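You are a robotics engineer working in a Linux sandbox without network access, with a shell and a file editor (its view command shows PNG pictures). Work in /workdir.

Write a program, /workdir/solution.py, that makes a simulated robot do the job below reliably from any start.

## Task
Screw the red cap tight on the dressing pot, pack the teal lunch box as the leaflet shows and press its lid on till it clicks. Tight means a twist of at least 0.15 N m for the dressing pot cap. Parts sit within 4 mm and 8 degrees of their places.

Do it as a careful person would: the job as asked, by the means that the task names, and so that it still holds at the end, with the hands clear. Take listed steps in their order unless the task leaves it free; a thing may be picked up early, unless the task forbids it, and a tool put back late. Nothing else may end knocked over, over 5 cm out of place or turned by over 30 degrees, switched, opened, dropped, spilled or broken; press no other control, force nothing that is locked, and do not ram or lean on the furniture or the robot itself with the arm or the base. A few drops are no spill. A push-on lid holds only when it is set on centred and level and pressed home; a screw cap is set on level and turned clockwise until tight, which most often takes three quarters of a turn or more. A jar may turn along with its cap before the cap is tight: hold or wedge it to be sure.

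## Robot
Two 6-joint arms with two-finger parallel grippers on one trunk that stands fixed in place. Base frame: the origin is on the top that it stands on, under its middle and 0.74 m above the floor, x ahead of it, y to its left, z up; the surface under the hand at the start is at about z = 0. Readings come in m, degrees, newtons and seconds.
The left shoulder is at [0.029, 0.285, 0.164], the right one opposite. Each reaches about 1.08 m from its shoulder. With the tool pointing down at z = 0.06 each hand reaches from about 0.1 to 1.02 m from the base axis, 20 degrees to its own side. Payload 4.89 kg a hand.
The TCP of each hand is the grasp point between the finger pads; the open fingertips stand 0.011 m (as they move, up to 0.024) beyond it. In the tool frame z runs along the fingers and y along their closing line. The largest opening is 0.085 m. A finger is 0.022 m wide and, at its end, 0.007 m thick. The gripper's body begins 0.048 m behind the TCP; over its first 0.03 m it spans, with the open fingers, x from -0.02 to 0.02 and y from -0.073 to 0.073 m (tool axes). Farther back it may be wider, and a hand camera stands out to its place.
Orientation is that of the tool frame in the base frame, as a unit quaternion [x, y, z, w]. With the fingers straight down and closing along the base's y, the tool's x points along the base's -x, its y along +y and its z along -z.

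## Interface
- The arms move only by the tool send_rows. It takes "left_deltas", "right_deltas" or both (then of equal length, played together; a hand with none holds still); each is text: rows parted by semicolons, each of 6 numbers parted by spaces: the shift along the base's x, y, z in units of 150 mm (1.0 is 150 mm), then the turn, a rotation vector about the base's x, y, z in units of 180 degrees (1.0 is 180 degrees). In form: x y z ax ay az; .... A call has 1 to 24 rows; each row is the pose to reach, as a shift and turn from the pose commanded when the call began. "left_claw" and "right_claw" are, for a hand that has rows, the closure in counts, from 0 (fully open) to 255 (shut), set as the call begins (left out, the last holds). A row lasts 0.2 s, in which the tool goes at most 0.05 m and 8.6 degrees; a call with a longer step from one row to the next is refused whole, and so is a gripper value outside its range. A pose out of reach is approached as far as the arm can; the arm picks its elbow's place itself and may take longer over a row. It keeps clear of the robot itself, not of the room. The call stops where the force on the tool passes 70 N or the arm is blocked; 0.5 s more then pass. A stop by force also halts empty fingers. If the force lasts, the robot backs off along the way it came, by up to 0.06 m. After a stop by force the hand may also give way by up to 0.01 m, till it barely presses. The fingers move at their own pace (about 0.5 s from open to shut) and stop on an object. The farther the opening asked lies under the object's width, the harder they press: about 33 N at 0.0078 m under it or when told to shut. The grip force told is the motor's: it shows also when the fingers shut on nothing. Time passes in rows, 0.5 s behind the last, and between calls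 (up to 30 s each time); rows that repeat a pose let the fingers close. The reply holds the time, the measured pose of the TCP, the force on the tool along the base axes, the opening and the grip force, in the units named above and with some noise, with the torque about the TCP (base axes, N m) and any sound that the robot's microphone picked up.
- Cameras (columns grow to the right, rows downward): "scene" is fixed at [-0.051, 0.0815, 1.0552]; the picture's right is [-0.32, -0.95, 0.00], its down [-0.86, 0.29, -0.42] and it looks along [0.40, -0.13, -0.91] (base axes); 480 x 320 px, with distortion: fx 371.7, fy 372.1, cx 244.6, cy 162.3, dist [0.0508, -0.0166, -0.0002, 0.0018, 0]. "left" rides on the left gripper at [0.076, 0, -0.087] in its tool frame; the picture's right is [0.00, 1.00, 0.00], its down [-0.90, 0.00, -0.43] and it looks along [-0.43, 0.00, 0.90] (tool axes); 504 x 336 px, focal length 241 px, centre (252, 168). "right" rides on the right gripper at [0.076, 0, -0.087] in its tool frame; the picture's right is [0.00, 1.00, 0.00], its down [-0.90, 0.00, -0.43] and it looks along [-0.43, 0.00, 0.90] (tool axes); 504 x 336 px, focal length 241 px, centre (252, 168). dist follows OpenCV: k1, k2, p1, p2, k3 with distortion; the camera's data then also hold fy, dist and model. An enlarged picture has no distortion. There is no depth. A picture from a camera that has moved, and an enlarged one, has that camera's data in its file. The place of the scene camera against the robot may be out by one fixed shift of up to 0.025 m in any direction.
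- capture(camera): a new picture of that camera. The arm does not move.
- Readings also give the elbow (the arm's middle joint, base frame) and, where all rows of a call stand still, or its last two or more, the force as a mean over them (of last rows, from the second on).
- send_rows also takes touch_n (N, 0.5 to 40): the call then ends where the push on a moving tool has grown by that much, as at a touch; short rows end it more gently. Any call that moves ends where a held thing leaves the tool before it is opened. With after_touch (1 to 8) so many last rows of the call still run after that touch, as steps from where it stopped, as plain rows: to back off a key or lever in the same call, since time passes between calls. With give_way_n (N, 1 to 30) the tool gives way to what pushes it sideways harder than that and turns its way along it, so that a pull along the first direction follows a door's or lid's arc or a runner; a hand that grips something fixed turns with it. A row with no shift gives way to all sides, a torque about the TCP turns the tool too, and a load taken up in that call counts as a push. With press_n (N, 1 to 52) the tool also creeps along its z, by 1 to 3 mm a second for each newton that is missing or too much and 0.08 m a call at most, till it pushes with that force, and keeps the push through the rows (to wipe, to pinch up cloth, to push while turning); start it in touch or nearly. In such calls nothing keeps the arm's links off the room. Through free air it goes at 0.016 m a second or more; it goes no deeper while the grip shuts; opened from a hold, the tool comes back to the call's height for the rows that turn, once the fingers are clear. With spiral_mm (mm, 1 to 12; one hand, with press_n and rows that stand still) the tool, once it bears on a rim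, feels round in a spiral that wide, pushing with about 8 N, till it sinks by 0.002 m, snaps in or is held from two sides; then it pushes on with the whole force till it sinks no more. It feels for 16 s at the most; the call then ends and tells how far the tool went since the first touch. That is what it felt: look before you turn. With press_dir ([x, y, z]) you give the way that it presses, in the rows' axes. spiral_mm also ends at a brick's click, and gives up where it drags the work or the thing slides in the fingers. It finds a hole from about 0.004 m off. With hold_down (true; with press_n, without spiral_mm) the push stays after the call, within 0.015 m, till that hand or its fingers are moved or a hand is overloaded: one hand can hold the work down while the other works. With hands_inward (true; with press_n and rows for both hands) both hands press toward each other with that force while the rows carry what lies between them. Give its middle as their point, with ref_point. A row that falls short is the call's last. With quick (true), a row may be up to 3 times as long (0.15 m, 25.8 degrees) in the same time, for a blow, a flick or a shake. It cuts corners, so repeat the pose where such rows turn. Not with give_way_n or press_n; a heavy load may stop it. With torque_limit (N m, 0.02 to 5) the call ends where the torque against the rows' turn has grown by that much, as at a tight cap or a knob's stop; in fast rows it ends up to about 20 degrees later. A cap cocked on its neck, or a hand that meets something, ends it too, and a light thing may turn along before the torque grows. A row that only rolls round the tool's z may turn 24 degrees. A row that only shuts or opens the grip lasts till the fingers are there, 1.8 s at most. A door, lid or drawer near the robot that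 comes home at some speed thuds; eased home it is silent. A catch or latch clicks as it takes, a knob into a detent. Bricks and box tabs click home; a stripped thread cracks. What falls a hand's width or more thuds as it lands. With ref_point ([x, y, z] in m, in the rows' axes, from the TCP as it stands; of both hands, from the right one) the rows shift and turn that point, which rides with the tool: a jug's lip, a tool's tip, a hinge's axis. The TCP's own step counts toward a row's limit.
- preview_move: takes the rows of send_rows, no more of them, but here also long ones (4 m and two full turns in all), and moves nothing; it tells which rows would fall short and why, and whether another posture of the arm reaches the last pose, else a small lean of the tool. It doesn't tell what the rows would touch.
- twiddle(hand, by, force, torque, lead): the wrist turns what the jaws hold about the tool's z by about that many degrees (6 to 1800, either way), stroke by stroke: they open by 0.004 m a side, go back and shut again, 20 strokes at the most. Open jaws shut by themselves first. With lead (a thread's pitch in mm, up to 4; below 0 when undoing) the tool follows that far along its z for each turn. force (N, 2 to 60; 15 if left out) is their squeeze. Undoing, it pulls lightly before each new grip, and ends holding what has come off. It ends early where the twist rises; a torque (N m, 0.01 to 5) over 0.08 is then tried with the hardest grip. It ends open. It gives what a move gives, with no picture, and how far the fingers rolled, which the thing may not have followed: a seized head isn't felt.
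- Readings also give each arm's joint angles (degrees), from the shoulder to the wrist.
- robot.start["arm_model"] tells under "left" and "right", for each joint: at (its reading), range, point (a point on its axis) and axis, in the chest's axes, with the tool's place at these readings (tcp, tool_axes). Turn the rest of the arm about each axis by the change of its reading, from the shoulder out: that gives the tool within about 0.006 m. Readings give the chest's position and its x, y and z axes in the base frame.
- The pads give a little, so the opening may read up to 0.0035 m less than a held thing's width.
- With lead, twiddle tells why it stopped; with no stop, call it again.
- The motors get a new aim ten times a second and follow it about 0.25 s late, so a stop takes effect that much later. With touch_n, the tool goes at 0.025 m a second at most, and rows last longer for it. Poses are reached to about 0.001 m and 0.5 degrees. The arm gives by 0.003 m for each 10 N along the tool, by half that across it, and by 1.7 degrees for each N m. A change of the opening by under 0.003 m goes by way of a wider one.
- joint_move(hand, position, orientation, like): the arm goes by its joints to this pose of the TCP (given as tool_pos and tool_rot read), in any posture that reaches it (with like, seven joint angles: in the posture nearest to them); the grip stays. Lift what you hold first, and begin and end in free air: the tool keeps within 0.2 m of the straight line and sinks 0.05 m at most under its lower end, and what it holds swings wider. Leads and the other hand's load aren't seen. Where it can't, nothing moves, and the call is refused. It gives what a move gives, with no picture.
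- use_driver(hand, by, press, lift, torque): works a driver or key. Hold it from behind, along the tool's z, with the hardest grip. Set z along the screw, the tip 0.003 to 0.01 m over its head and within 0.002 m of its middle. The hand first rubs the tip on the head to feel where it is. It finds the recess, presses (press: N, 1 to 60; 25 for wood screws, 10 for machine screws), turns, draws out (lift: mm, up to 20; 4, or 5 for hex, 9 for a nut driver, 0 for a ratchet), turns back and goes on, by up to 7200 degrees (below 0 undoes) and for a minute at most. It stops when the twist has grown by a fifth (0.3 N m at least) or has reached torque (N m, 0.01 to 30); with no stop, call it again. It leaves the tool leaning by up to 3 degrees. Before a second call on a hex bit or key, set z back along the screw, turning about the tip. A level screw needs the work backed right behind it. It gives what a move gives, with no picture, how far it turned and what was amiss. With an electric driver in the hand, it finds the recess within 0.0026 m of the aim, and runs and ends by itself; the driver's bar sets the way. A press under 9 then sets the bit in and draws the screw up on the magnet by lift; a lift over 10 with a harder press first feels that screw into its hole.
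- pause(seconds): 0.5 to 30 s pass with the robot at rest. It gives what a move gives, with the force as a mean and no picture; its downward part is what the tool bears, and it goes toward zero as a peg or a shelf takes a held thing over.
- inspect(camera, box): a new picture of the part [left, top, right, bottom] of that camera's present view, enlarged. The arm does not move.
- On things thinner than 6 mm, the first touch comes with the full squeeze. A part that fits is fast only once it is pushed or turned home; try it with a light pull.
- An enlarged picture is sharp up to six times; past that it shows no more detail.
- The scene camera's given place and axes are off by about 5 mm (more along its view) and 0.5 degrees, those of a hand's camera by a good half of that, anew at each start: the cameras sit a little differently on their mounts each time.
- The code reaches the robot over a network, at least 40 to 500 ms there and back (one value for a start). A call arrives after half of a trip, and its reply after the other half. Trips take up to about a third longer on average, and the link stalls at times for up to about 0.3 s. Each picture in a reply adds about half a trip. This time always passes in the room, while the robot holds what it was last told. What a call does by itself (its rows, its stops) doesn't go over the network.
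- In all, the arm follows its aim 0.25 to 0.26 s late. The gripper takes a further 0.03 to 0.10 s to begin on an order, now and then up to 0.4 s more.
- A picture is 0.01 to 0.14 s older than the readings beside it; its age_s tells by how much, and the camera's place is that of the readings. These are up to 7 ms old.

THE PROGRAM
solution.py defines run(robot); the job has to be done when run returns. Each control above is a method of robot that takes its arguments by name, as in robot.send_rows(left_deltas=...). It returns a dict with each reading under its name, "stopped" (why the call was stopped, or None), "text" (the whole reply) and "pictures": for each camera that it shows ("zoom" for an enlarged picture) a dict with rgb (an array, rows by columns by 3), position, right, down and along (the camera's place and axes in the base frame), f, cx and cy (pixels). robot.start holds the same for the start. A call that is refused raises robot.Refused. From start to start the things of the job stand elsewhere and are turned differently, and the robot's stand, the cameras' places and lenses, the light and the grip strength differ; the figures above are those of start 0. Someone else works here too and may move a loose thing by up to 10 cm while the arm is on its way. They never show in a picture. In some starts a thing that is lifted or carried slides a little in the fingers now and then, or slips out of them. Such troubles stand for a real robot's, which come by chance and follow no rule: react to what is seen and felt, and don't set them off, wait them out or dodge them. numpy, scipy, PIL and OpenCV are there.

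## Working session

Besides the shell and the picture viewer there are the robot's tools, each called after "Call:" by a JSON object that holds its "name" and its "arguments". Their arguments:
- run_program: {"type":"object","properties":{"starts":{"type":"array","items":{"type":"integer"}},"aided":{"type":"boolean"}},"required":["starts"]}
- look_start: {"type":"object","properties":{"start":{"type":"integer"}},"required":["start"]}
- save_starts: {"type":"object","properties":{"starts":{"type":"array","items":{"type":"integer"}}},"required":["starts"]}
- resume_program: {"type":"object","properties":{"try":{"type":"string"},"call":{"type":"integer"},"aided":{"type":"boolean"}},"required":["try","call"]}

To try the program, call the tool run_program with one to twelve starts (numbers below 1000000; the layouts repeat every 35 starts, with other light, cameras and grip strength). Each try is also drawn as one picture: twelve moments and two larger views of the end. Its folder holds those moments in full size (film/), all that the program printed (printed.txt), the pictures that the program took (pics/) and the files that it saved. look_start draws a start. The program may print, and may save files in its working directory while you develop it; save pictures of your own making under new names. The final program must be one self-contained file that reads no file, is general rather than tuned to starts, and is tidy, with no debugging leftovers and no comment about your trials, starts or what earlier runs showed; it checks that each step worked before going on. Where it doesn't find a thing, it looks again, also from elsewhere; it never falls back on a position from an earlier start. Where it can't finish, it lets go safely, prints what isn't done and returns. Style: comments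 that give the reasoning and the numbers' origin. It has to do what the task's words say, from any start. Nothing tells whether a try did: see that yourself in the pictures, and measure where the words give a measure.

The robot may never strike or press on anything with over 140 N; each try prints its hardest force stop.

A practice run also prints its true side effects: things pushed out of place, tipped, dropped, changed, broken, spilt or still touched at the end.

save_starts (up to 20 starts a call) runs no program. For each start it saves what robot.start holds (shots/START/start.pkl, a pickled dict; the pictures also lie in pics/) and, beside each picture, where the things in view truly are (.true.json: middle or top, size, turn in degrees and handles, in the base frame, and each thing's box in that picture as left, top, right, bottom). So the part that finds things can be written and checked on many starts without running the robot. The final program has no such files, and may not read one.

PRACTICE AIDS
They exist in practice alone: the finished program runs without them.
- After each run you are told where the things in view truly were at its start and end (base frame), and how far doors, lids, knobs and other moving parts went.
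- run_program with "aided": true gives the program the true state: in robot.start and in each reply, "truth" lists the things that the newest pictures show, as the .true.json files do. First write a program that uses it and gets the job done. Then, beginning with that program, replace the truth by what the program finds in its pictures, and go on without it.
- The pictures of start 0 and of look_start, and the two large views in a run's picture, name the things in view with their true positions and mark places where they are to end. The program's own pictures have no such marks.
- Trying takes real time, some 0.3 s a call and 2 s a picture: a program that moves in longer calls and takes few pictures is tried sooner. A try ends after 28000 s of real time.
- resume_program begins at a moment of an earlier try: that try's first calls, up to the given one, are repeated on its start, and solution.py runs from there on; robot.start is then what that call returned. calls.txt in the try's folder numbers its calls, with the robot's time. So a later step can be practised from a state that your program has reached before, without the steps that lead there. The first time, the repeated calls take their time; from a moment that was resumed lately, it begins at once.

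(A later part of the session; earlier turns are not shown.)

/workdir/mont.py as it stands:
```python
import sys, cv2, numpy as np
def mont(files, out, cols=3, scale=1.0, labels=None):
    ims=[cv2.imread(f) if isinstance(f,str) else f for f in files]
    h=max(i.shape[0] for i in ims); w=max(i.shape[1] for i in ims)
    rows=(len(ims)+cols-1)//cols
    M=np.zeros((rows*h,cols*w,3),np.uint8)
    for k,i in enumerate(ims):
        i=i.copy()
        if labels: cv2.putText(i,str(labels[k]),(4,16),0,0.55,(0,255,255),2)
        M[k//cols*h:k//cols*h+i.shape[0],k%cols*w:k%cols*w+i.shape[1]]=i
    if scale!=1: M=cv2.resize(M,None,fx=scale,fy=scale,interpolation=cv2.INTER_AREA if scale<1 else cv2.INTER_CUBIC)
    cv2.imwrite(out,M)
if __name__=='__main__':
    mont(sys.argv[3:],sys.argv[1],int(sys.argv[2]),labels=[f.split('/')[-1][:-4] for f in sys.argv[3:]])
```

```bash
cd /workdir; cat src/90_job.py dbg.py lg.sh mk.sh; cat sim.py
```

```text
# ---------------------------------------------------------------------------------------------
# Packing the box

def fetch_for_box(cell, part):
    """Take a part by a grasp with which it can go to its place.  Returns the hand, and the
    part's place in the box's frame."""
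    box = cell.table.poses[BOX]
    goals = np.array([box @ shift(PLACES[part]) @ turn(Z * yaw) for yaw in ((0,) if part.turns == 1 else (0, 180))])
    plan = fetch(cell, part, lambda plan: choose_goal(plan.hand, plan.grasp, goals, cell.whim(len(goals))), box[:3, 3])
    return plan.hand, inverse(box) @ plan.goal


def misfit(table, part, pose):
    """How far a part is from its place in the box: (distance, angle)."""
    place = table.place_of(part, pose)
    return np.linalg.norm(apply(pose, part.middle) - apply(place, part.middle)), gap(pose, place)[1]


def sits_right(table, fit):
    """Within 4 mm and 8 degrees is asked; the rest is left for the error of measuring."""
    distance, angle = misfit(table, fit.part, fit.pose)
    return fit.share > 0.5 and distance < 0.0034 and angle < 6


def pack(cell, part):
    table = cell.table
    if misfit(table, part, cell.locate(part))[0] > 0.0034:
        hand, place = fetch_for_box(cell, part)
        for _ in range(4):
            hand.go(hand.raised(table.poses[BOX] @ place @ inverse(hand.load_pose)))
            measure_load(hand)
            box = Fit(BOX, [hand.picture(BOX.around(table.poses[BOX]))], table.poses[BOX], ON_THE_TABLE / 10, FAR_REACH[2:])
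            if box.share < 0.55:
                cell.locate(BOX)
                continue
            table.move_box(box.pose)
            if not part.turns:
                hand.load_pose = squared(hand.load_pose)
            tool = box.pose @ place @ inverse(hand.load_pose)
            tool[2, 3] += max(0, LOWEST_TIPS[part] - apply(tool, Z * fingertip(hand.opening))[2])
            hand.settle(shift(Z * (CLUTTER + 0.006 - PLACES[part][2])) @ box.pose @ place @ inverse(hand.load_pose))
            hand.feel(tool)
            if hand.pose[2, 3] < tool[2, 3] + 0.004:
                break
            hand.withdraw()
        else:
            raise Trouble(f'the {part.name} does not go into its cell')
        release(hand, 0.005)
        table.poses[part] = table.place_of(part, table.poses[part])
    fit, = cell.look_into_box([part])
    if not sits_right(table, fit):
        raise Trouble(f'the {part.name} does not sit in its place')
    table.packed.append(part)


def close_box(cell):
    table = cell.table
    cell.locate(LID)
    hand, place = fetch_for_box(cell, LID)
    hand.go(hand.raised(table.poses[BOX] @ place @ inverse(hand.load_pose)))
    measure_load(hand)
    tool = table.poses[BOX] @ place @ inverse(hand.load_pose)
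    hand.settle(shift(Z * 0.016) @ tool)
    hand.feel(shift(-Z * 0.002) @ tool)
    if hand.pose[2, 3] > tool[2, 3] + 0.006:
        hand.send([hand.pose] * 4, press_n=10, spiral_mm=4)
    heard = cell.reading['text']
    for force in (15, 25, 35, 45):
        hand.send([hand.pose] * 6, press_n=force)
        heard += cell.reading['text']
        if 'snap' in heard or 'click' in heard:
            break
    hand.ease(force)
    if 'snap' not in heard and 'click' not in heard:
        raise Trouble('the lid does not click')
    release(hand, 0.014)


# ---------------------------------------------------------------------------------------------
# The job

def recover(cell):
    """After a setback: get the hands empty and up out of the clutter."""
    for hand in cell.hands.values():
        if not hand.load:
            if hand.read('grip_force') > 3:
                hand.set_opening(hand.opening + 0.012)
            hand.withdraw()
    for hand in cell.hands.values():
        if hand.load:
            set_aside(cell, hand)


def persist(cell, step, *arguments):
    """Try a step till it works.  Returns whether it did."""
    for cell.setbacks in range(6):
        try:
            recover(cell)
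            step(cell, *arguments)
            return True
        except Trouble as trouble:
            print(f'Setback: {trouble}.')
    return False


def run(robot):
    cell = Cell(robot)
    steps = [('find the parts', Cell.explore), ('screw the cap tight', cap_pot)]
    steps += [(f'pack the {part.name}', pack, part) for part in LOWEST_TIPS]
    steps += [('press the lid on', close_box)]
    while steps and persist(cell, *steps[0][1:]):
        steps.pop(0)
    persist(cell, recover)
    for hand in cell.hands.values():
        hand.follow([shift(Z * 0.05) @ hand.pose])
    print('Not done: ' + ', '.join(step[0] for step in steps) + '.' if steps else 'The lunch box is packed and shut.')


# ---- development harness (never part of the final file)
import time as _time, pickle as _pickle, traceback as _tb
np.set_printoptions(linewidth=200,suppress=True)
_N={BOX:'teal lunch box',ICE:'ice brick',SALAD:'salad tub',CHICKPEAS:'chickpea tub',POT:'dressing pot',FORK:'lunch fork',CAP:'dressing pot cap',LID:'lunch box lid',CAPPED_POT:'dressing pot'}
_T={}; _S={'calls':0,'pics':0,'cell':None}; _LOG=open('log.txt','w')
def log(*a):
    c=_S['cell']; print(f"[{_S['calls']:3d} p{_S['pics']:3d} t{c.reading['time']:.0f}]",*a,file=_LOG); _LOG.flush()
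_print=print
def print(*a,**k):
    if 'file' not in k: log('PRINT',*a)
    _print(*a,**k)
class _Spy:
    def __init__(s,r): s.r=r; s.Refused=r.Refused; s.start=r.start
    def __getattr__(s,k):
        def f(**kw):
            r=getattr(s.r,k)(**kw); _S['calls']+=1; _S['pics']+=len(r.get('pictures') or {})
            for t in r.get('truth',[]): _T[t['name']]=t
            x=[l for l in r['text'].split('\n') if l.startswith('heard')]
            o={k:v for k,v in kw.items() if not k.endswith('deltas')}
            if k=='pause': log('    pause',[r[d+q] for d in('left','right') for q in('_ft_force','_wrist_torque')])
            if k=='send_rows' and (x or r.get('stopped') or {'press_n','torque_limit'}&set(o)):
                d='left' if 'left_deltas' in kw else 'right'
                log('    ',d[0],o,(np.array(r[d+'_tool_pos'])*1000).round(1),'j6',r[d+'_joint angles'][-1],'F',r[d+'_ft_force'],'T',r[d+'_wrist_torque'],r[d+'_opening'],(r.get('stopped') or '').replace('the force on the tool changed by as much as was asked; the commanded pose now lies','TOUCH')[11:90],x)
            return r
        return f
def _err(part,pose):
    t=_T.get(_N.get(part))
    if not t: return f'{(apply(pose,part.middle)*1000).round(0)} tilt {tilt_of(pose):.1f} yaw {yaw_of(pose):.0f}'
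    mid=apply(pose,POT.middle if part is CAPPED_POT else part.middle); per=360/part.turns if part.turns else 1e-9
    return f"at {(mid*1000).round(0)} err {((mid-t['centre'])*1000).round(1)} tilt {tilt_of(pose):.1f}/{t['tilt']} dyaw {(yaw_of(pose)-t['yaw']+per/2)%per-per/2:.1f}"
def _wrap(owner,name,after=None,before=None):
    g=globals(); f=getattr(owner,name) if owner else g[name]
    def w(*a,**k):
        if before: log(name,before(*a,**k))
        r=f(*a,**k)
        if after: log(name,after(r,*a,**k))
        return r
    setattr(owner,name,w) if owner else g.__setitem__(name,w)
_FI=Fit.__init__
def _fi(s,part,views,*a,**k):
    _FI(s,part,views,*a,**k); _S['fit']=s; _S.setdefault('fits',[]).append(s)
Fit.__init__=_fi
def _f(f): return 'none' if f is None else f"{f.part.name} {_err(f.part,f.pose)} sh {f.shares.round(2)} n {f.tried} doubt {f.doubt[:3].max()*1000:.1f}"
_wrap(Cell,'calibrate',lambda r,c,h:f"{h.side} {_f(_S['fit'])} mount {(h.mount[:3,3]*1000).round(1)} {turn_between(np.eye(4),h.mount).round(2)}")
_wrap(Cell,'examine',lambda r,c,p,x:_f(r))
_wrap(Cell,'overview',before=lambda c:'')
_wrap(Cell,'look_into_box',lambda r,c,p:' | '.join(_f(f)+f' misfit {np.round(np.array(misfit(c.table,f.part,f.pose))*[1000,1],1)}' for f in r))
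_wrap(None,'pick',lambda r,c,p:f"grip {p.hand.grip} {p.hand.read('grip_force')}",lambda c,p:f"{p.part.name} {p.hand.side} cost {p.cost:.1f} lean {180-tilt_of(p.grasp):.0f} open {p.opening:.3f} tool yaw {yaw_of(p.pose@p.grasp@turn(Y*180)):.0f} goal {None if p.goal is None else p.goal[:3,3].round(3)}")
_ml=measure_load
def measure_load(h,views=()):
    b=h.load_pose.copy(); _S['fits']=[]
    try: _ml(h,views)
    finally: log('in hand',h.load.name,_err(h.load,h.pose@h.load_pose),'moved',((apply(h.load_pose,h.load.middle)-apply(b,h.load.middle))*1000).round(1),turn_between(b,h.load_pose).round(1),'sh',[round(float(f.share),2) for f in _S['fits']],_S['fits'][0].tried)
_wrap(Table,'move_box',lambda r,t,p:_err(BOX,p))
_wrap(Hand,'feel',lambda r,h,g,f=4:f"{r} off {((h.pose[:3,3]-g[:3,3])*1000).round(1)}"+(f" last fit {_f(_S['fit'])}" if _S['fit'].part is not h.load else ''))
_wrap(None,'relocate',before=lambda c,p,n:p.name)
_wrap(None,'set_aside',before=lambda c,h:h.load.name)
_wrap(None,'bring_hands_together',lambda r,c,h:f'{h.pose[:3,3].round(3)} yaw {yaw_of(h.pose):.0f} lean {r}')
_wrap(None,'stand_pot',lambda r,c:f'{r[0].side} {r[1]}')
_fo=Hand.follow
def _follow(self,way,*a,**k):
    try: _fo(self,way,*a,**k)
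    except NoWay as e:
        log('FELL',self.side,self.pose[:3,3].round(3),way[-1][:3,3].round(3),self.read('joint angles'),np.round(self.air(self.pose[None]),3).ravel(),ball_gap(self.balls(self.pose[None]),self.other.balls(self.other.pose[None])).round(3),[l for l in self.cell.reading['text'].split('\n') if not l.startswith(('left_','right_','chest'))]); raise
Hand.follow=_follow
_CI=Cell.__init__
def _ci(s,r): _CI(s,r); _S['cell']=s
Cell.__init__=_ci
_run=run
def run(robot):
    t0=_time.time(); c0=_time.process_time()
    try: _run(_Spy(robot))
    except Exception:
        log(_tb.format_exc()); raise
    finally: _print(f"real {_time.time()-t0:.0f} cpu {_time.process_time()-c0:.0f} calls {_S['calls']} pics {_S['pics']}")
_VI=View.__init__; _VS=[]
def _vi(s,hand,picture=None):
    _VI(s,hand,picture)
    if picture is not None:
        import inspect as _i
        st=[f for f in _i.stack(0)[1:7] if f.function not in('w','picture','<listcomp>','_vi')]; L=st[0].frame.f_locals
        part=L.get('part') or (L.get('parts') or [None])[0]
        s.id=len(_VS)
        _VS.append(dict(id=s.id,call=_S['calls'],tag=st[0].function,part=part.name if part else None,side=hand.side,png=cv2.imencode('.png',picture['rgb'])[1],gains=hand.gains,stated=s.stated,focal=s.focal,centre=s.centre,links=s.links.astype(np.float32),things={p.name:t.copy() for p,t in s.things.items()},truth={k:dict(v) for k,v in _T.items()},pose=hand.pose,opening=hand.opening,load=hand.load and hand.load.name))
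View.__init__=_vi
_run2=run
def run(robot):
    try: _run2(robot)
    finally: _pickle.dump(dict(views=_VS,mounts={s:h.mount for s,h in _S['cell'].hands.items()}),open('views.pkl','wb'))
# lg.sh run from to
sed -n "$2,$3p" runs/$1/log.txt | sed -E 's/^\[ *([0-9]+) p *([0-9]+) t[0-9]+\]/\1\/\2/; s/ +/ /g; s/\[ /[/g; s/ \]/]/g; s/\. / /g; s/\.\]/]/g; s/ doubt [0-9.]+//g; s/ dyaw -?0\.0//; s/examine /ex /; s/dressing //; s/lunch //' | cut -c1-${4:-190}
cat src/*.py > final.py; cat final.py dbg.py "$@" > solution.py; python -c "
import ast;ast.parse(open('solution.py').read())"; python -m pyflakes final.py 2>/dev/null; wc -l final.py
# kinematic stand-in: perfect motion, perfect sight; tests the planning only
exec(open('off.py').read())
import collections
def rest(part,xy,yaw,boards,lying=False):
    R=turn(Z*yaw)@(turn(Y*90) if lying else np.eye(4))@shift(-part.middle); P=apply(R,part.hull); R[2,3]-=P[:,2].min(); P=apply(R,part.hull); P=P[P[:,2]<0.004]
    P=np.vstack([P*s+P.mean(0)*(1-s) for s in np.linspace(0,1,12)]); W=P+[*xy,0]
    h=np.max([(np.abs(apply(inverse(b),W)[:,:2])<q.size[:2]/2).all(1)*0.008 for q,b in boards.items()],0)
    from scipy.optimize import linprog
    r=linprog([1,0,0],A_ub=-np.c_[np.ones(len(P)),P[:,:2]],b_ub=-h,bounds=[(None,None)]*3).x
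    return shift([*xy,r[0]])@turn(np.degrees([r[2],-r[1],0]))@R
def layout(seed):
    g=np.random.default_rng(seed); u=g.uniform
    while True:
        ly=u(-0.1,0.1); lx=g.choice([0.606,0.606,0.56]); P={}
        P[LEAFLET]=shift([lx-0.09,ly,0])@turn(Y*LEAFLET_LEAN)
        B={GREY_BOARD:shift([lx-0.25,ly-0.265,0])@turn(Z*u(-4,4)),WHITE_BOARD:shift([lx-0.25-u(0,.03),ly+0.25+u(0,.03),0])@turn(Z*u(-10,5))}; P.update(B)
        P[BOX]=shift([u(0.18,0.385),ly+u(-.06,.07),0])@turn(Z*u(0,360))
        P[FORK]=B[WHITE_BOARD]@shift([-0.024,0,0.016])@turn(-Z*90)
        def free(p,T):
            b=place_balls(T[None],p.balls)*[1,1,0,1]
            if ball_gap(b,np.array([[0,0,0,.07],[.06,.42,0,.1],[.06,-.42,0,.1]]))[0]<0.01 or (b[0,:,0]+b[0,:,3]).max()>lx-0.09 and np.abs(b[0,:,1]-ly).min()<0.23: return False
            return all(block_gap(b,shift(U[:3,3]*[1,1,0])@turn(Z*yaw_of(U)),q.size/2*[1,1,9])[0]>0.012 for q,U in P.items() if q not in(LEAFLET,*BOARDS) and q is not p)
        if not free(BOX,P[BOX]) or min(block_gap(place_balls(P[BOX][None],BOX.balls)*[1,1,0,1],U,q.size/2)[0] for q,U in B.items())<0: continue
        R={LID:(.3,.43,ly-.42,ly-.2),SALAD:(.36,.5,ly+.15,ly+.37),ICE:(.04,.35,ly+.1,ly+.36),CHICKPEAS:(.06,.42,-.35,.1),POT:(0,.46,-.48,-.03),CAP:(.02,.42,-.49,-.05)}
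        for p,(a,b,c,d) in R.items():
            for _ in range(100):
                T=rest(p,(u(a,b),u(c,d)),u(0,360),B,p in(POT,) and u()<0.2 or p is CHICKPEAS and u()<0.1)
                if free(p,T): P[p]=T; break
            else: break
        else: return P
class Robot:
    class Refused(Exception): pass
    def __init__(s):
        s.rows=0; s.start={'stopped':None,'text':'snap','time':0}; s.least=9
        for side,y in(('left',.24),('right',-.24)): setpose(Fake_(s.start),side,pointing_down([.32,y,.38],0),0.085); s.start[side+'_grip_force']=0; s.start[side+'_wrist_torque']=[0,0,0.4]; s.start[side+'_ft_force']=[0,0,0]
    def pause(s,**k): return s.start
    def send_rows(s,**k):
        side='left' if 'left_deltas' in k else 'right'; h=s.cell.hands[side]; T0=h.pose; Ts=[]
        for row in k[side+'_deltas'].split(';'):
            v=np.array(row.split(),float); T=turn(v[3:]*180)@T0; T[:3,3]=T0[:3,3]+v[:3]*0.15; Ts.append(T)
        s.rows+=len(Ts)+3; assert len(Ts)<=24
        for a,b in zip([T0]+Ts,Ts):
            d,an=gap(a,b); assert d<=0.05 and (an<=8.6 or d<0.001 and an<=24),(d,an)
        op=h.opening if side+'_claw' not in k else 0.085*(1-k[side+'_claw']/255)
        setpose(s.cell,side,Ts[-1],op); s.start['stopped']='torque' if 'torque_limit' in k else None
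        if not solve_arm(side,np.array(Ts))[1].all(): EV.append('OUT OF REACH '+where())
        return s.start
class Fake_:
    def __init__(s,r): s.reading=r
def where():
    import inspect; return '<'.join(f.function for f in inspect.stack(0)[2:9] if f.function not in('w','send','persist','run','<module>','one','send_rows'))
class Fit:
    def __init__(s,part,views,guess,*a,**k): s.part,s.pose,s.share,s.shares,s.doubt=part,guess,1.0,np.ones(2),np.zeros(6)
Hand.picture=lambda s,p=None:View(s)
def _grasp(s,w): s.cell.reading[s.side+'_opening']=w; s.grip=w
Hand.grasp=_grasp
_feel=Hand.feel
def feel(s,goal,force=4):
    if s.load and 'set_down' in where2(): goal=shift(Z*0.012)@goal
    return _feel(s,goal,force)
def where2():
    import inspect; return [f.function for f in inspect.stack(0)[1:4]]
Hand.feel=feel
def locate(s,part):
    pose=s.table.poses[part]; p=apply(pose,part.middle)
    for k in range(2): s.look_at(p,0.18+0.8*part.radius,lambda a,d:0,(part,))
    return pose
Cell.locate=locate
_rel=relocate
def relocate(c,p,*a,**k): EV.append('reloc '+p.name); return _rel(c,p,*a,**k)
def one(seed,verbose=False):
    global EV,CELL_
    EV=[]; r=Robot(); out=[]
    def explore(c): r.cell=c; c.table.poses=layout(seed); globals()['CELL_']=c
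    Cell.explore=explore
    def pr(t): 
        import traceback; e=sys.exc_info()[1]
        EV.append(t+(' @'+'>'.join(f.name for f in traceback.extract_tb(e.__traceback__)[1:]) if e else ''))
    globals()['print']=pr
    t0=time.time()
    try: run(r)
    finally: del globals()['print']
    return EV,r.rows*0.2,time.time()-t0
if __name__=='__main__' and len(sys.argv)>1:
    ok=0;n=0
    for seed in range(int(sys.argv[1]),int(sys.argv[2])):
        ev,t,cpu=one(seed); good='packed and shut' in ev[-1]; ok+=good; n+=1
        ev=[e.replace('Setback: ','!') for e in ev if 'packed and shut' not in e]; C=collections.Counter(ev)
        if any(not e.startswith('reloc') for e in ev) or len(sys.argv)>3: print(seed,'ok' if good else 'FAIL',f'{t:.0f}s cpu {cpu:.0f}',[f'{v}x {k[:130]}' for k,v in C.items()],flush=True)
    print(ok,'of',n)
```

```bash
cd /workdir; sed -n 22,75p src/30_vision.py; cat t_v.py; cat off.py; cat t_ex.py
```

```text
    return np.clip((values - middle) / width + 0.5, 0, 1)


def colour_share(rgb, colour):
    """From 0 to 1: how surely each pixel has the colour."""
    if colour == 'handle':
        return 1 - colour_share(rgb, 'teal')
    hue, saturation, value = np.moveaxis(cv2.cvtColor(rgb, cv2.COLOR_RGB2HSV), -1, 0)
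    if colour == 'bright':      # cream stands out most in blue
        light = np.log(rgb[..., 2] + 10)
        return ramp(light - cv2.GaussianBlur(light, (0, 0), 6), 0, 0.8)
    if colour == 'grey':        # here wood counts against it, and other colours may lie on top
        wood = ramp(14 - np.abs(hue - 32), 0, 4) * ramp(saturation, 0.31, 0.06)
        return (1 + ramp(-saturation, -0.28, 0.08) - wood) / 2
    hue, hues = (hue + 60) % 360 - 60, list(COLOURS[colour])
    least = np.interp(hue, hues, list(COLOURS[colour].values())).astype(np.float32)
    if colour == 'yellow':      # in bright light its red and green are cut off, and it turns pale
        least -= 0.45 * ramp(hue, 48, 8) * ramp(value, 170, 60)
    return ramp(np.minimum(hue - hues[0], hues[-1] - hue), 0, 4) * ramp(saturation, least, 0.14) * ramp(value, 16, 12)


def wood_balance(rgb):
    """Gains for a camera, from a picture whose middle shows mostly table."""
    rgb = rgb[:, 110:-110].astype(np.float32)
    hue, saturation, value = np.moveaxis(cv2.cvtColor(rgb, cv2.COLOR_RGB2HSV), -1, 0)
    wood = rgb[(hue > 10) & (hue < 60) & (saturation > 0.25) & (value > 50) & (value < 250)]
    if len(wood) < 1000:
        raise Trouble('the table is not in view')
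    return WOOD / np.median(wood / wood[:, 1:2], axis=0)


class View:
    """A picture of a hand camera, with the camera's pose and what may have been in its way."""

    def __init__(self, hand, picture=None):
        self.hand = hand
        self.stated = hand.pose @ CAMERA
        self.focal, self.centre = FOCAL_LENGTH, PICTURE_SIZE / 2
        if picture is None:
            return
        # The picture's axes have more digits than the tool's reading, but its position is a
        # millimetre or two off, while the tool's is true.
        self.stated[:3, :3] = np.array([picture['right'], picture['down'], picture['along']]).T
        self.stated[:3, 3] = hand.pose[:3, 3] - (self.stated @ inverse(CAMERA))[:3, :3] @ -CAMERA[:3, 3]
        self.focal, self.centre = picture['f'], np.array([picture['cx'], picture['cy']]) - 0.5
        if hand.gains is None:
            hand.gains = wood_balance(picture['rgb'])
        self.rgb = cv2.GaussianBlur(picture['rgb'].astype(np.float32), (0, 0), 0.6) * hand.gains
        self.rgb = self.rgb.clip(0, 255 * hand.gains.min())      # what was cut off stays white
        links = np.vstack([MAST] + [arm_foot_balls(h.side) for h in (hand, hand.other)]
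                          + [h.balls(h.pose[None], bare=True)[0] for h in (hand, hand.other)])
        self.links = links[np.linalg.norm(links[:, :3] - self.stated[:3, 3], axis=1) > links[:, 3] + 0.02]
        self.things = {part: pose for part, pose in hand.cell.table.poses.items() if part not in BOARDS}
        self.things.update({h.load: h.pose @ h.load_pose for h in (hand, hand.other) if h.load})
# t_v.py run:id:part ...   draws the part at its noted pose
exec(open('off.py').read())
ims=[];lab=[];C={}
for spec in sys.argv[1:]:
    r,i,n=spec.split(':'); V=C.setdefault(r,None) or views(r); C[r]=V; v=V[int(i)-1]
    if n:
        p=BYNAME[n]; pose=v.things[p]; f=Fit(p,[v],pose,LAST_LOOK,FAR_REACH[2:]); print(spec,v.tag,round(f.share,2),f.tried); ims.append(draw(v,p,f.pose))
    else: ims.append(img(v))
    lab.append(spec[4:])
mont(ims,'v/m.png',4,0.8,lab)
import glob,pickle,sys,time
exec(''.join(open(f).read() for f in sorted(glob.glob('/workdir/src/*.py'))))
from mont import mont
np.set_printoptions(linewidth=250,suppress=True)
NAMES={'teal lunch box':BOX,'ice brick':ICE,'salad tub':SALAD,'chickpea tub':CHICKPEAS,'dressing pot':POT,'lunch fork':FORK,'dressing pot cap':CAP,'lunch box lid':LID}
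TN={v:k for k,v in NAMES.items()}; TN[CAPPED_POT]='dressing pot'
BYNAME={p.name:p for p in list(NAMES.values())+[CAPPED_POT,LEAFLET,*BOARDS]}
class Fake: pass
def setpose(c,side,T,op):
    c.reading[side+'_tool_pos']=T[:3,3]; c.reading[side+'_tool_rot']=Rotation.from_matrix(T[:3,:3]).as_quat(); c.reading[side+'_opening']=op
def load(f):
    d=pickle.load(open(f,'rb')); c=Fake(); c.reading={}; c.table=Table(); c.hands={s:Hand(c,s) for s in('left','right')}
    for l in d['log']:
        h=c.hands[l['hand']]; setpose(c,h.side,l['pose'],l['opening']); setpose(c,h.other.side,l['other'],l.get('other_opening',0.085)); l['view']=View(h,l['pic'])
        if 'mount' in l: h.mount=l['mount']
    return c,d['log'],d.get('truth')
def views(run,tag=None,part=None):
    d=pickle.load(open(f'/workdir/runs/{run}/views.pkl' if '/' not in run else run+'/views.pkl','rb')); H={}
    for s,m in d['mounts'].items(): H[s]=Fake(); H[s].mount=m
    out=[]
    for r in d['views']:
        if (tag and r['tag']!=tag) or (part and r['part']!=part.name): continue
        v=View.__new__(View); v.__dict__.update(r); v.hand=H[r['side']]; v.things={BYNAME[k]:t for k,t in r['things'].items()}
        v.raw=cv2.imdecode(r['png'],1); v.rgb=cv2.GaussianBlur(v.raw.astype(np.float32),(0,0),0.6)*r['gains']; v.rgb=v.rgb.clip(0,255*r['gains'].min()); out.append(v)
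    return out
def tpose(t):
    p=NAMES[t['name']]; T=shift(t['centre'])@turn(Z*t['yaw'])
    if t['tilt']>60: T=T@turn(X*90)
    return T@shift(-p.middle)
def img(v): return np.clip(v.rgb[:,:,::-1],0,255).astype(np.uint8).copy()
def draw(v,part,pose,reach=0.0012,up=1):
    im=img(v)
    if up>1: im=cv2.resize(im,None,fx=up,fy=up,interpolation=cv2.INTER_CUBIC)
    def dot(p,c): cv2.circle(im,(int(((p[0]+.5)*up-.5)*16),int(((p[1]+.5)*up-.5)*16)),14,c,-1,cv2.LINE_AA,4)
    al=[p for _,p,_ in outline_points(v,part,pose)]+[np.linspace(a,b,2+int(np.linalg.norm(b-a)/0.006)) for a,b in part.ridges]
    P=apply(pose,np.vstack(al))
    for p,s in zip(v.project(P).clip(-1e3,2e3),v.shows(P)&~v.crosses(v.things.keys()-{part},P)): dot(p,(255,0,255) if s else (255,255,255))
    pts,pl,_=find_edges(v,part,pose,reach)
    if len(pts):
        m=(pl*apply(inverse(v.camera),apply(pose,pts))).sum(1)
        for p,e in zip(v.project(apply(pose,pts)),m): dot(p,(0,0,0) if abs(e)<max(1,0.0008/v.pixel_size(pose[:3,3])) else (0,0,255))
    return im
STARTS=(0,1,2,4,6,7,8,11,13,15,17,20)
exec(open('off.py').read())
import os
parts=[BYNAME[n] for n in sys.argv[1].split(',')]; runs=sys.argv[2:] or sorted(glob.glob('runs/018*'))
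ims=[];lab=[]
for p in parts:
    E=[];t0=time.time()
    for r in runs:
        V=views(r,'examine',p); k=0
        while k+3<len(V):
            w=V[k:k+4]
            if w[1].focal<245 and p.size[0]<0.1: k+=1; continue
            k+=4; t=w[3].truth.get(TN[p])
            if not t or 'start35' in r and p in(ICE,SALAD): continue
            pts=[];sc=[]
            for v in w[::2]:
                s,pose=spot(p,[v],(t['centre'][:2],[0.1,0.1]))[0]; pts.append(apply(pose,Z*p.pattern_height)); sc.append(s)
                if p.topples: pts[-1]=blot_middle(v,p,pts[-1])
            mid=meeting_point(w[1::2],pts)+p.middle-Z*p.pattern_height
            f=best_fit(p,w[1::2],mid,yaw_of(pose)); free=Fit(p,w[1::2],f.pose,FREE,NEAR_REACH); per=360/p.turns if p.turns else 1e-9
            e=(apply(f.pose,p.middle)-t['centre'])*1000; ef=(apply(free.pose,p.middle)-t['centre'])*1000
            row=[*e,tilt_of(f.pose)-t['tilt'],(yaw_of(f.pose)-t['yaw']+per/2)%per-per/2,ef[2],tilt_of(free.pose)-t['tilt'],f.share,f.shares.min(),min(sc),np.linalg.norm(mid-t['centre'])*1000]; E.append(row)
            if abs(e).max()>1.5 or abs(row[3])>2.5 or abs(row[4])>2 or f.share<0.68:
                print('  ',r[-7:],w[0].id,t['tilt'],np.round(row,2)); ims+=[draw(v,p,f.pose) for v in w[1::2]]; lab+=[r[-7:]]*2
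    E=np.array(E); print(p.name,len(E),'med',np.median(E,0).round(2),'mad',np.median(abs(E-np.median(E,0)),0).round(2),'min',E[:,7:10].min(0).round(2),f'{(time.time()-t0)/len(E):.1f}s')
if ims: mont(ims[:12],'v/m.png',4,0.75,lab)
```

```bash
cd /workdir; wc -l runs/020*/log.txt; sh lg.sh 020_start4 1 200 170
```

```text
   52 runs/020_start0/log.txt
   90 runs/020_start10/log.txt
  109 runs/020_start2/log.txt
  171 runs/020_start3/log.txt
  102 runs/020_start4/log.txt
  107 runs/020_start5/log.txt
  631 total
19/9 calibrate right box at [183 -12 33] err [-0.3 0.2 -0] tilt 0.0/0 dyaw 0.5 sh [0.99 0.89 0.93 0.97] n [165 154 123 165] mount [0.2 1 -0.5] [0.04 0.21 0.05]
30/14 calibrate left box at [183 -12 33] err [0.1 0.2 -0] tilt 0.0/0 dyaw 0.2 sh [0.98 0.98 0.94 0.95] n [165 165 134 165] mount [-0.7 -0.1 1.1] [-0.09 -0.09 -0.02]
36/18 ex lid at [343 -336 26] err [-0.7 0.5 0] tilt 0.0/0 dyaw 0.4 sh [0.95 0.54] n [189 185]
44/22 ex ice brick at [96 162 8] err [-0.4 -0.2 -0] tilt 0.0/0 dyaw 0.4 sh [0.99 0.57] n [114 104]
51/26 ex salad tub at [381 145 28] err [0.3 -0.2 0] tilt 0.0/0 dyaw -0.2 sh [0.99 0.96] n [119 119]
57/30 ex fork at [282 201 20] err [-0.1 0.6 -0] tilt 0.0/0 dyaw 0.2 sh [0.73 0.89] n [146 147]
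63/34 ex chickpea tub at [408 -44 28] err [0.1 0.4 0] tilt 0.0/0 dyaw 0.5 sh [0.86 0.77] n [172 172]
63/34 PRINT Setback: no camera can get a view of the place.
82/43 calibrate right box at [182 -12 33] err [-0.5 0.3 -0] tilt 0.0/0 dyaw 0.5 sh [0.98 0.92 0.93 0.99] n [165 165 134 165] mount [0.4 1 -0.1] [0.03 0.18 0.03]
93/48 calibrate left box at [183 -12 33] err [-0.4 -0 -0] tilt 0.0/0 dyaw 0.2 sh [0.99 1 0.84 0.99] n [165 162 123 161] mount [-1.1 0.7 0.7] [0.05 -0.05 0]
99/52 ex lid at [343 -337 26] err [-0.7 0.4 0] tilt 0.0/0 dyaw 0.2 sh [0.87 0.61] n [188 180]
108/56 ex ice brick at [96 162 8] err [-0.4 -0.2 -0] tilt 0.0/0 dyaw 0.4 sh [0.98 0.9] n [120 120]
115/60 ex salad tub at [381 145 28] err [0.2 0.2 0] tilt 0.0/0 dyaw -0.3 sh [1 0.91] n [119 119]
121/64 ex fork at [282 200 20] err [-0.4 0.1 -0] tilt 0.0/0 dyaw 0.1 sh [0.63 0.89] n [134 180]
127/68 ex chickpea tub at [408 -44 28] err [0.4 0.5 0] tilt 0.0/0 dyaw 0.6 sh [0.91 0.76] n [172 172]
133/72 ex pot at [6 -256 28] err [0.3 -0 0] tilt 0.0/0 sh [0.85 0.76] n [170 166]
139/76 ex cap at [228 -337 15] err [0 0.5 0] tilt 0.0/0 sh [0.96 0.98] n [116 120]
145/80 ex pot at [6 -256 28] err [0.3 -0.1 0] tilt 0.0/0 sh [0.81 0.82] n [167 159]
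145/80 stand_pot left (np.int64(0), 160)
151/84 ex cap at [228 -338 15] err [-0.2 0.1 0] tilt 0.0/0 sh [0.98 0.99] n [114 120]
151/84 pick cap left cost -0.9 lean 0 open 0.068 tool yaw 153 goal [0.006 -0.256 0]
160/85 feel False off [-0.7 0.5 0.4] last fit cap at [227 -337 15] err [-0.7 0.9 0] tilt 0.0/0 sh [0.95] n [120]
162/85 pick grip 0.0445 26.9
166/86 in hand cap at [6 -258 116] err [-0 -0.7 0.8] tilt 1.1/0 moved [0.6 -0.2 -1.3] [0 -0.9 0] sh [0.67, 0.65, 0.69, 0.65, 0.63, 0.62] [91]
171/87 l {'touch_n': 4} [8.4 -255.7 78.3] j6 82.7 F [-0.9, -0.4, -1.1] T [0.01, -0.02, 0.0] 0.0445 row 6 (left hand): TOUCH on the row's line, as far along as the tool go
171/87 feel True off [0.1 0.5 7.3] last fit pot at [7 -256 28] err [0.9 -1.4 -2] tilt 0.0/0 sh [0.79] n [104]
174/88 in hand cap at [6 -256 112] err [0.5 -0.3 1.3] tilt 0.4/0 moved [0.1 -0 -0.4] [-0 0 -0] sh [0.75, 0.76, 0.75, 0.71, 0.75, 0.69] [91]
175/89 PRINT Setback: the pot has moved.
175/89 set_aside cap
176/90 in hand cap at [6 -256 112] err [0.4 -0.3 1.4] tilt 0.4/0 moved [0.1 -0 -0.1] [-0 0.3 0] sh [0.75, 0.76, 0.78, 0.7, 0.65, 0.68] [91]
182/90 l {'touch_n': 4} [138.7 -192.1 76.2] j6 -139.4 F [0.8, 0.9, 0.2] T [-0.01, -0.01, 0.01] 0.0445 row 10 (left hand): TOUCH on the row's line, as far along as the too
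182/90 feel True off [0.2 -0.2 64.7]
191/93 ex none
191/93 overview 
206/99 ex none
212/103 ex pot at [388 81 -31] err [247.8 274.2 -59.1] tilt 87.5/0 sh [0 0.28] n [0 25]
218/107 ex pot at [409 149 91] err [268.7 342.4 62.6] tilt 90.7/0 sh [0.51 0.17] n [142 128]
220/108 ex none
220/108 overview 
237/117 ex pot at [389 182 48] err [249.1 374.5 19.9] tilt 106.8/0 sh [0.38 0.27] n [65 70]
243/121 ex pot at [385 181 52] err [244.8 373.6 24.1] tilt 22.7/0 sh [0.36 0.23] n [129 120]
249/125 ex pot at [141 -190 27] err [1.3 3.4 -1] tilt 8.8/0 sh [0.35 0.62] n [55 65]
255/129 ex pot at [140 -193 28] err [0.3 -0.3 -0] tilt 0.0/0 sh [0.61 0.61] n [59 61]
255/129 stand_pot right (np.int64(0), 120)
261/133 ex cap at [141 -193 58] err [0.6 0.3 -0.1] tilt 3.8/0 sh [0.83 1] n [84 90]
261/133 relocate cap
261/133 pick cap right cost -9.0 lean 15 open 0.068 tool yaw -11 goal [0.34 -0.152 0]
268/134 feel False off [0.3 0.4 0.1] last fit cap at [141 -192 58] err [1.4 1.1 -0.1] tilt 3.8/0 sh [0.85] n [81]
270/134 pick grip 0.0442 26.7
272/135 in hand cap at [337 -152 93] err [-0.2 0.4 -0.2] tilt 2.3/3 moved [0.4 0.6 -0.3] [-0.2 -2.9 0] sh [0.67, 0.5, 0.49, 0.48, 0.38, 0.42] [97]
276/135 r {'touch_n': 4} [338.9 -152.7 79.8] j6 26.4 F [-0.2, 0.2, 0.7] T [0.0, -0.03, 0.0] 0.0442 row 10 (right hand): TOUCH on the row's line, as far along as the tool 
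276/135 feel True off [0.9 0.3 64]
284/139 ex cap at [340 -149 58] err [-0.4 0.6 0.3] tilt 4.2/0 sh [0.78 0.73] n [120 120]
284/139 pick cap right cost -7.2 lean 0 open 0.058 tool yaw -102 goal [0.14 -0.193 -0]
291/140 feel False off [-1 -0.2 0.3] last fit cap at [340 -150 58] err [0.3 0.3 0.3] tilt 4.2/0 sh [0.82] n [120]
293/140 pick grip 0.0445 26.6
295/141 in hand cap at [141 -193 110] err [0.5 0.9 -0.5] tilt 0.3/4 moved [-0.1 0.9 -0.4] [-0.4 -0 -0] sh [0.69, 0.76] [91]
296/142 PRINT Setback: the pot has moved.
296/142 set_aside cap
297/143 in hand cap at [141 -193 111] err [-0.6 1 -0.4] tilt 0.7/4 moved [0.1 0.1 -0.2] [-0.1 0.3 0] sh [0.74, 0.74, 0.72, 0.72, 0.65, 0.74] [94]
302/143 r {'touch_n': 4} [220.7 -151.8 77.6] j6 -116.6 F [-0.7, 0.8, -0.3] T [0.0, -0.02, 0.02] 0.0445 row 11 (right hand): TOUCH on the row's line, as far along as the t
302/143 feel True off [0.7 -0.2 64.6]
306/144 ex none
306/144 overview 
319/150 ex none
321/151 ex none
328/155 ex pot at [360 179 53] err [139.8 332.8 25] tilt 123.3/0 sh [0.26 0.09] n [112 112]
334/159 ex pot at [359 172 53] err [138.5 326.3 24.8] tilt 118.2/0 sh [0.56 0.16] n [111 97]
334/159 overview 
352/168 ex pot at [385 182 38] err [165.3 335.7 9.7] tilt 36.1/0 sh [0.29 0.11] n [101 62]
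358/172 ex pot at [377 185 32] err [157.1 339.3 4.4] tilt 27.9/0 sh [0.28 0.28] n [99 114]
364/176 ex pot at [361 170 27] err [141.2 323.5 -0.6] tilt 11.9/0 sh [0.34 0.26] n [64 86]
370/180 ex pot at [413 130 -83] err [192.8 284.4 -110.8] tilt 90.0/0 sh [0 0] n [0 0]
370/180 PRINT Setback: the pot is nowhere to be seen.
376/184 ex pot at [218 -155 27] err [-2.2 -1.2 -0.8] tilt 10.5/0 sh [0.65 0.27] n [66 70]
378/185 ex none
378/185 overview 
397/194 ex pot at [364 176 16] err [144.2 330.1 -12.1] tilt 90.0/0 sh [0 0] n [0 0]
402/197 ex none
404/198 ex none
410/202 ex pot at [363 170 24] err [142.8 323.7 -3.9] tilt 6.7/0 sh [0.31 0.35] n [80 48]
416/206 ex pot at [359 169 46] err [138.8 322.6 18] tilt 92.2/0 sh [0.09 0.43] n [78 93]
416/206 overview 
428/212 ex none
434/216 ex pot at [375 121 37] err [154.9 274.5 9] tilt 18.1/0 sh [0.29 0.21] n [96 94]
440/220 ex pot at [359 109 50] err [139.1 263.3 22] tilt 110.3/0 sh [0.36 0.24] n [100 115]
440/220 PRINT Setback: the pot is nowhere to be seen.
446/224 ex pot at [223 -155 28] err [3.3 -1.2 -0] tilt 9.1/0 sh [0.56 0.9] n [52 48]
446/224 relocate pot
446/224 PRINT Setback: no hand can take the pot where it lies.
452/228 ex pot at [220 -154 25] err [-0.1 0 -3.2] tilt 175.5/0 sh [1 0.55] n [53 67]
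452/228 relocate pot
452/228 pick pot left cost -10.4 lean 135 open 0.056 tool yaw -76 goal [0.144 -0.206 0.021]
461/229 feel False off [-0.4 -0.1 -0] last fit pot at [219 -156 25] err [-1.2 -1.6 -3.3] tilt 175.5/0 sh [0.62] n [47]
463/229 pick grip 0.0427 26.4
467/230 in hand pot at [119 -193 109] err [-3.1 1.9 2.2] tilt 90.0/90 moved [0 0 0] [0 0 0] sh [0.02, 0.02, 0.03, 0.02, 0.03, 0.03] [120]
467/230 PRINT Setback: the pot does not lie in the fingers as it should.
467/230 set_aside pot
468/231 in hand pot at [119 -193 109] err [-3.1 1.9 2.2] tilt 90.0/90 moved [0 0 0] [0 0 0] sh [0.02, 0.02, 0.02, 0.02, 0.02, 0.02] [120]
473/231 l {'touch_n': 4} [123.4 -193.6 34.6] j6 -155.8 F [-0.9, -0.4, -0.7] T [0.0, 0.0, 0.02] 0.0425 row 21 (left hand): TOUCH on the row's line, as far along as the too
473/231 feel True off [0.6 0.5 15.1]
477/231 PRINT Not done: screw the cap tight, pack the ice brick, pack the salad tub, pack the capped pot, pack the chickpea tub, pack the fork, press the lid on.
```

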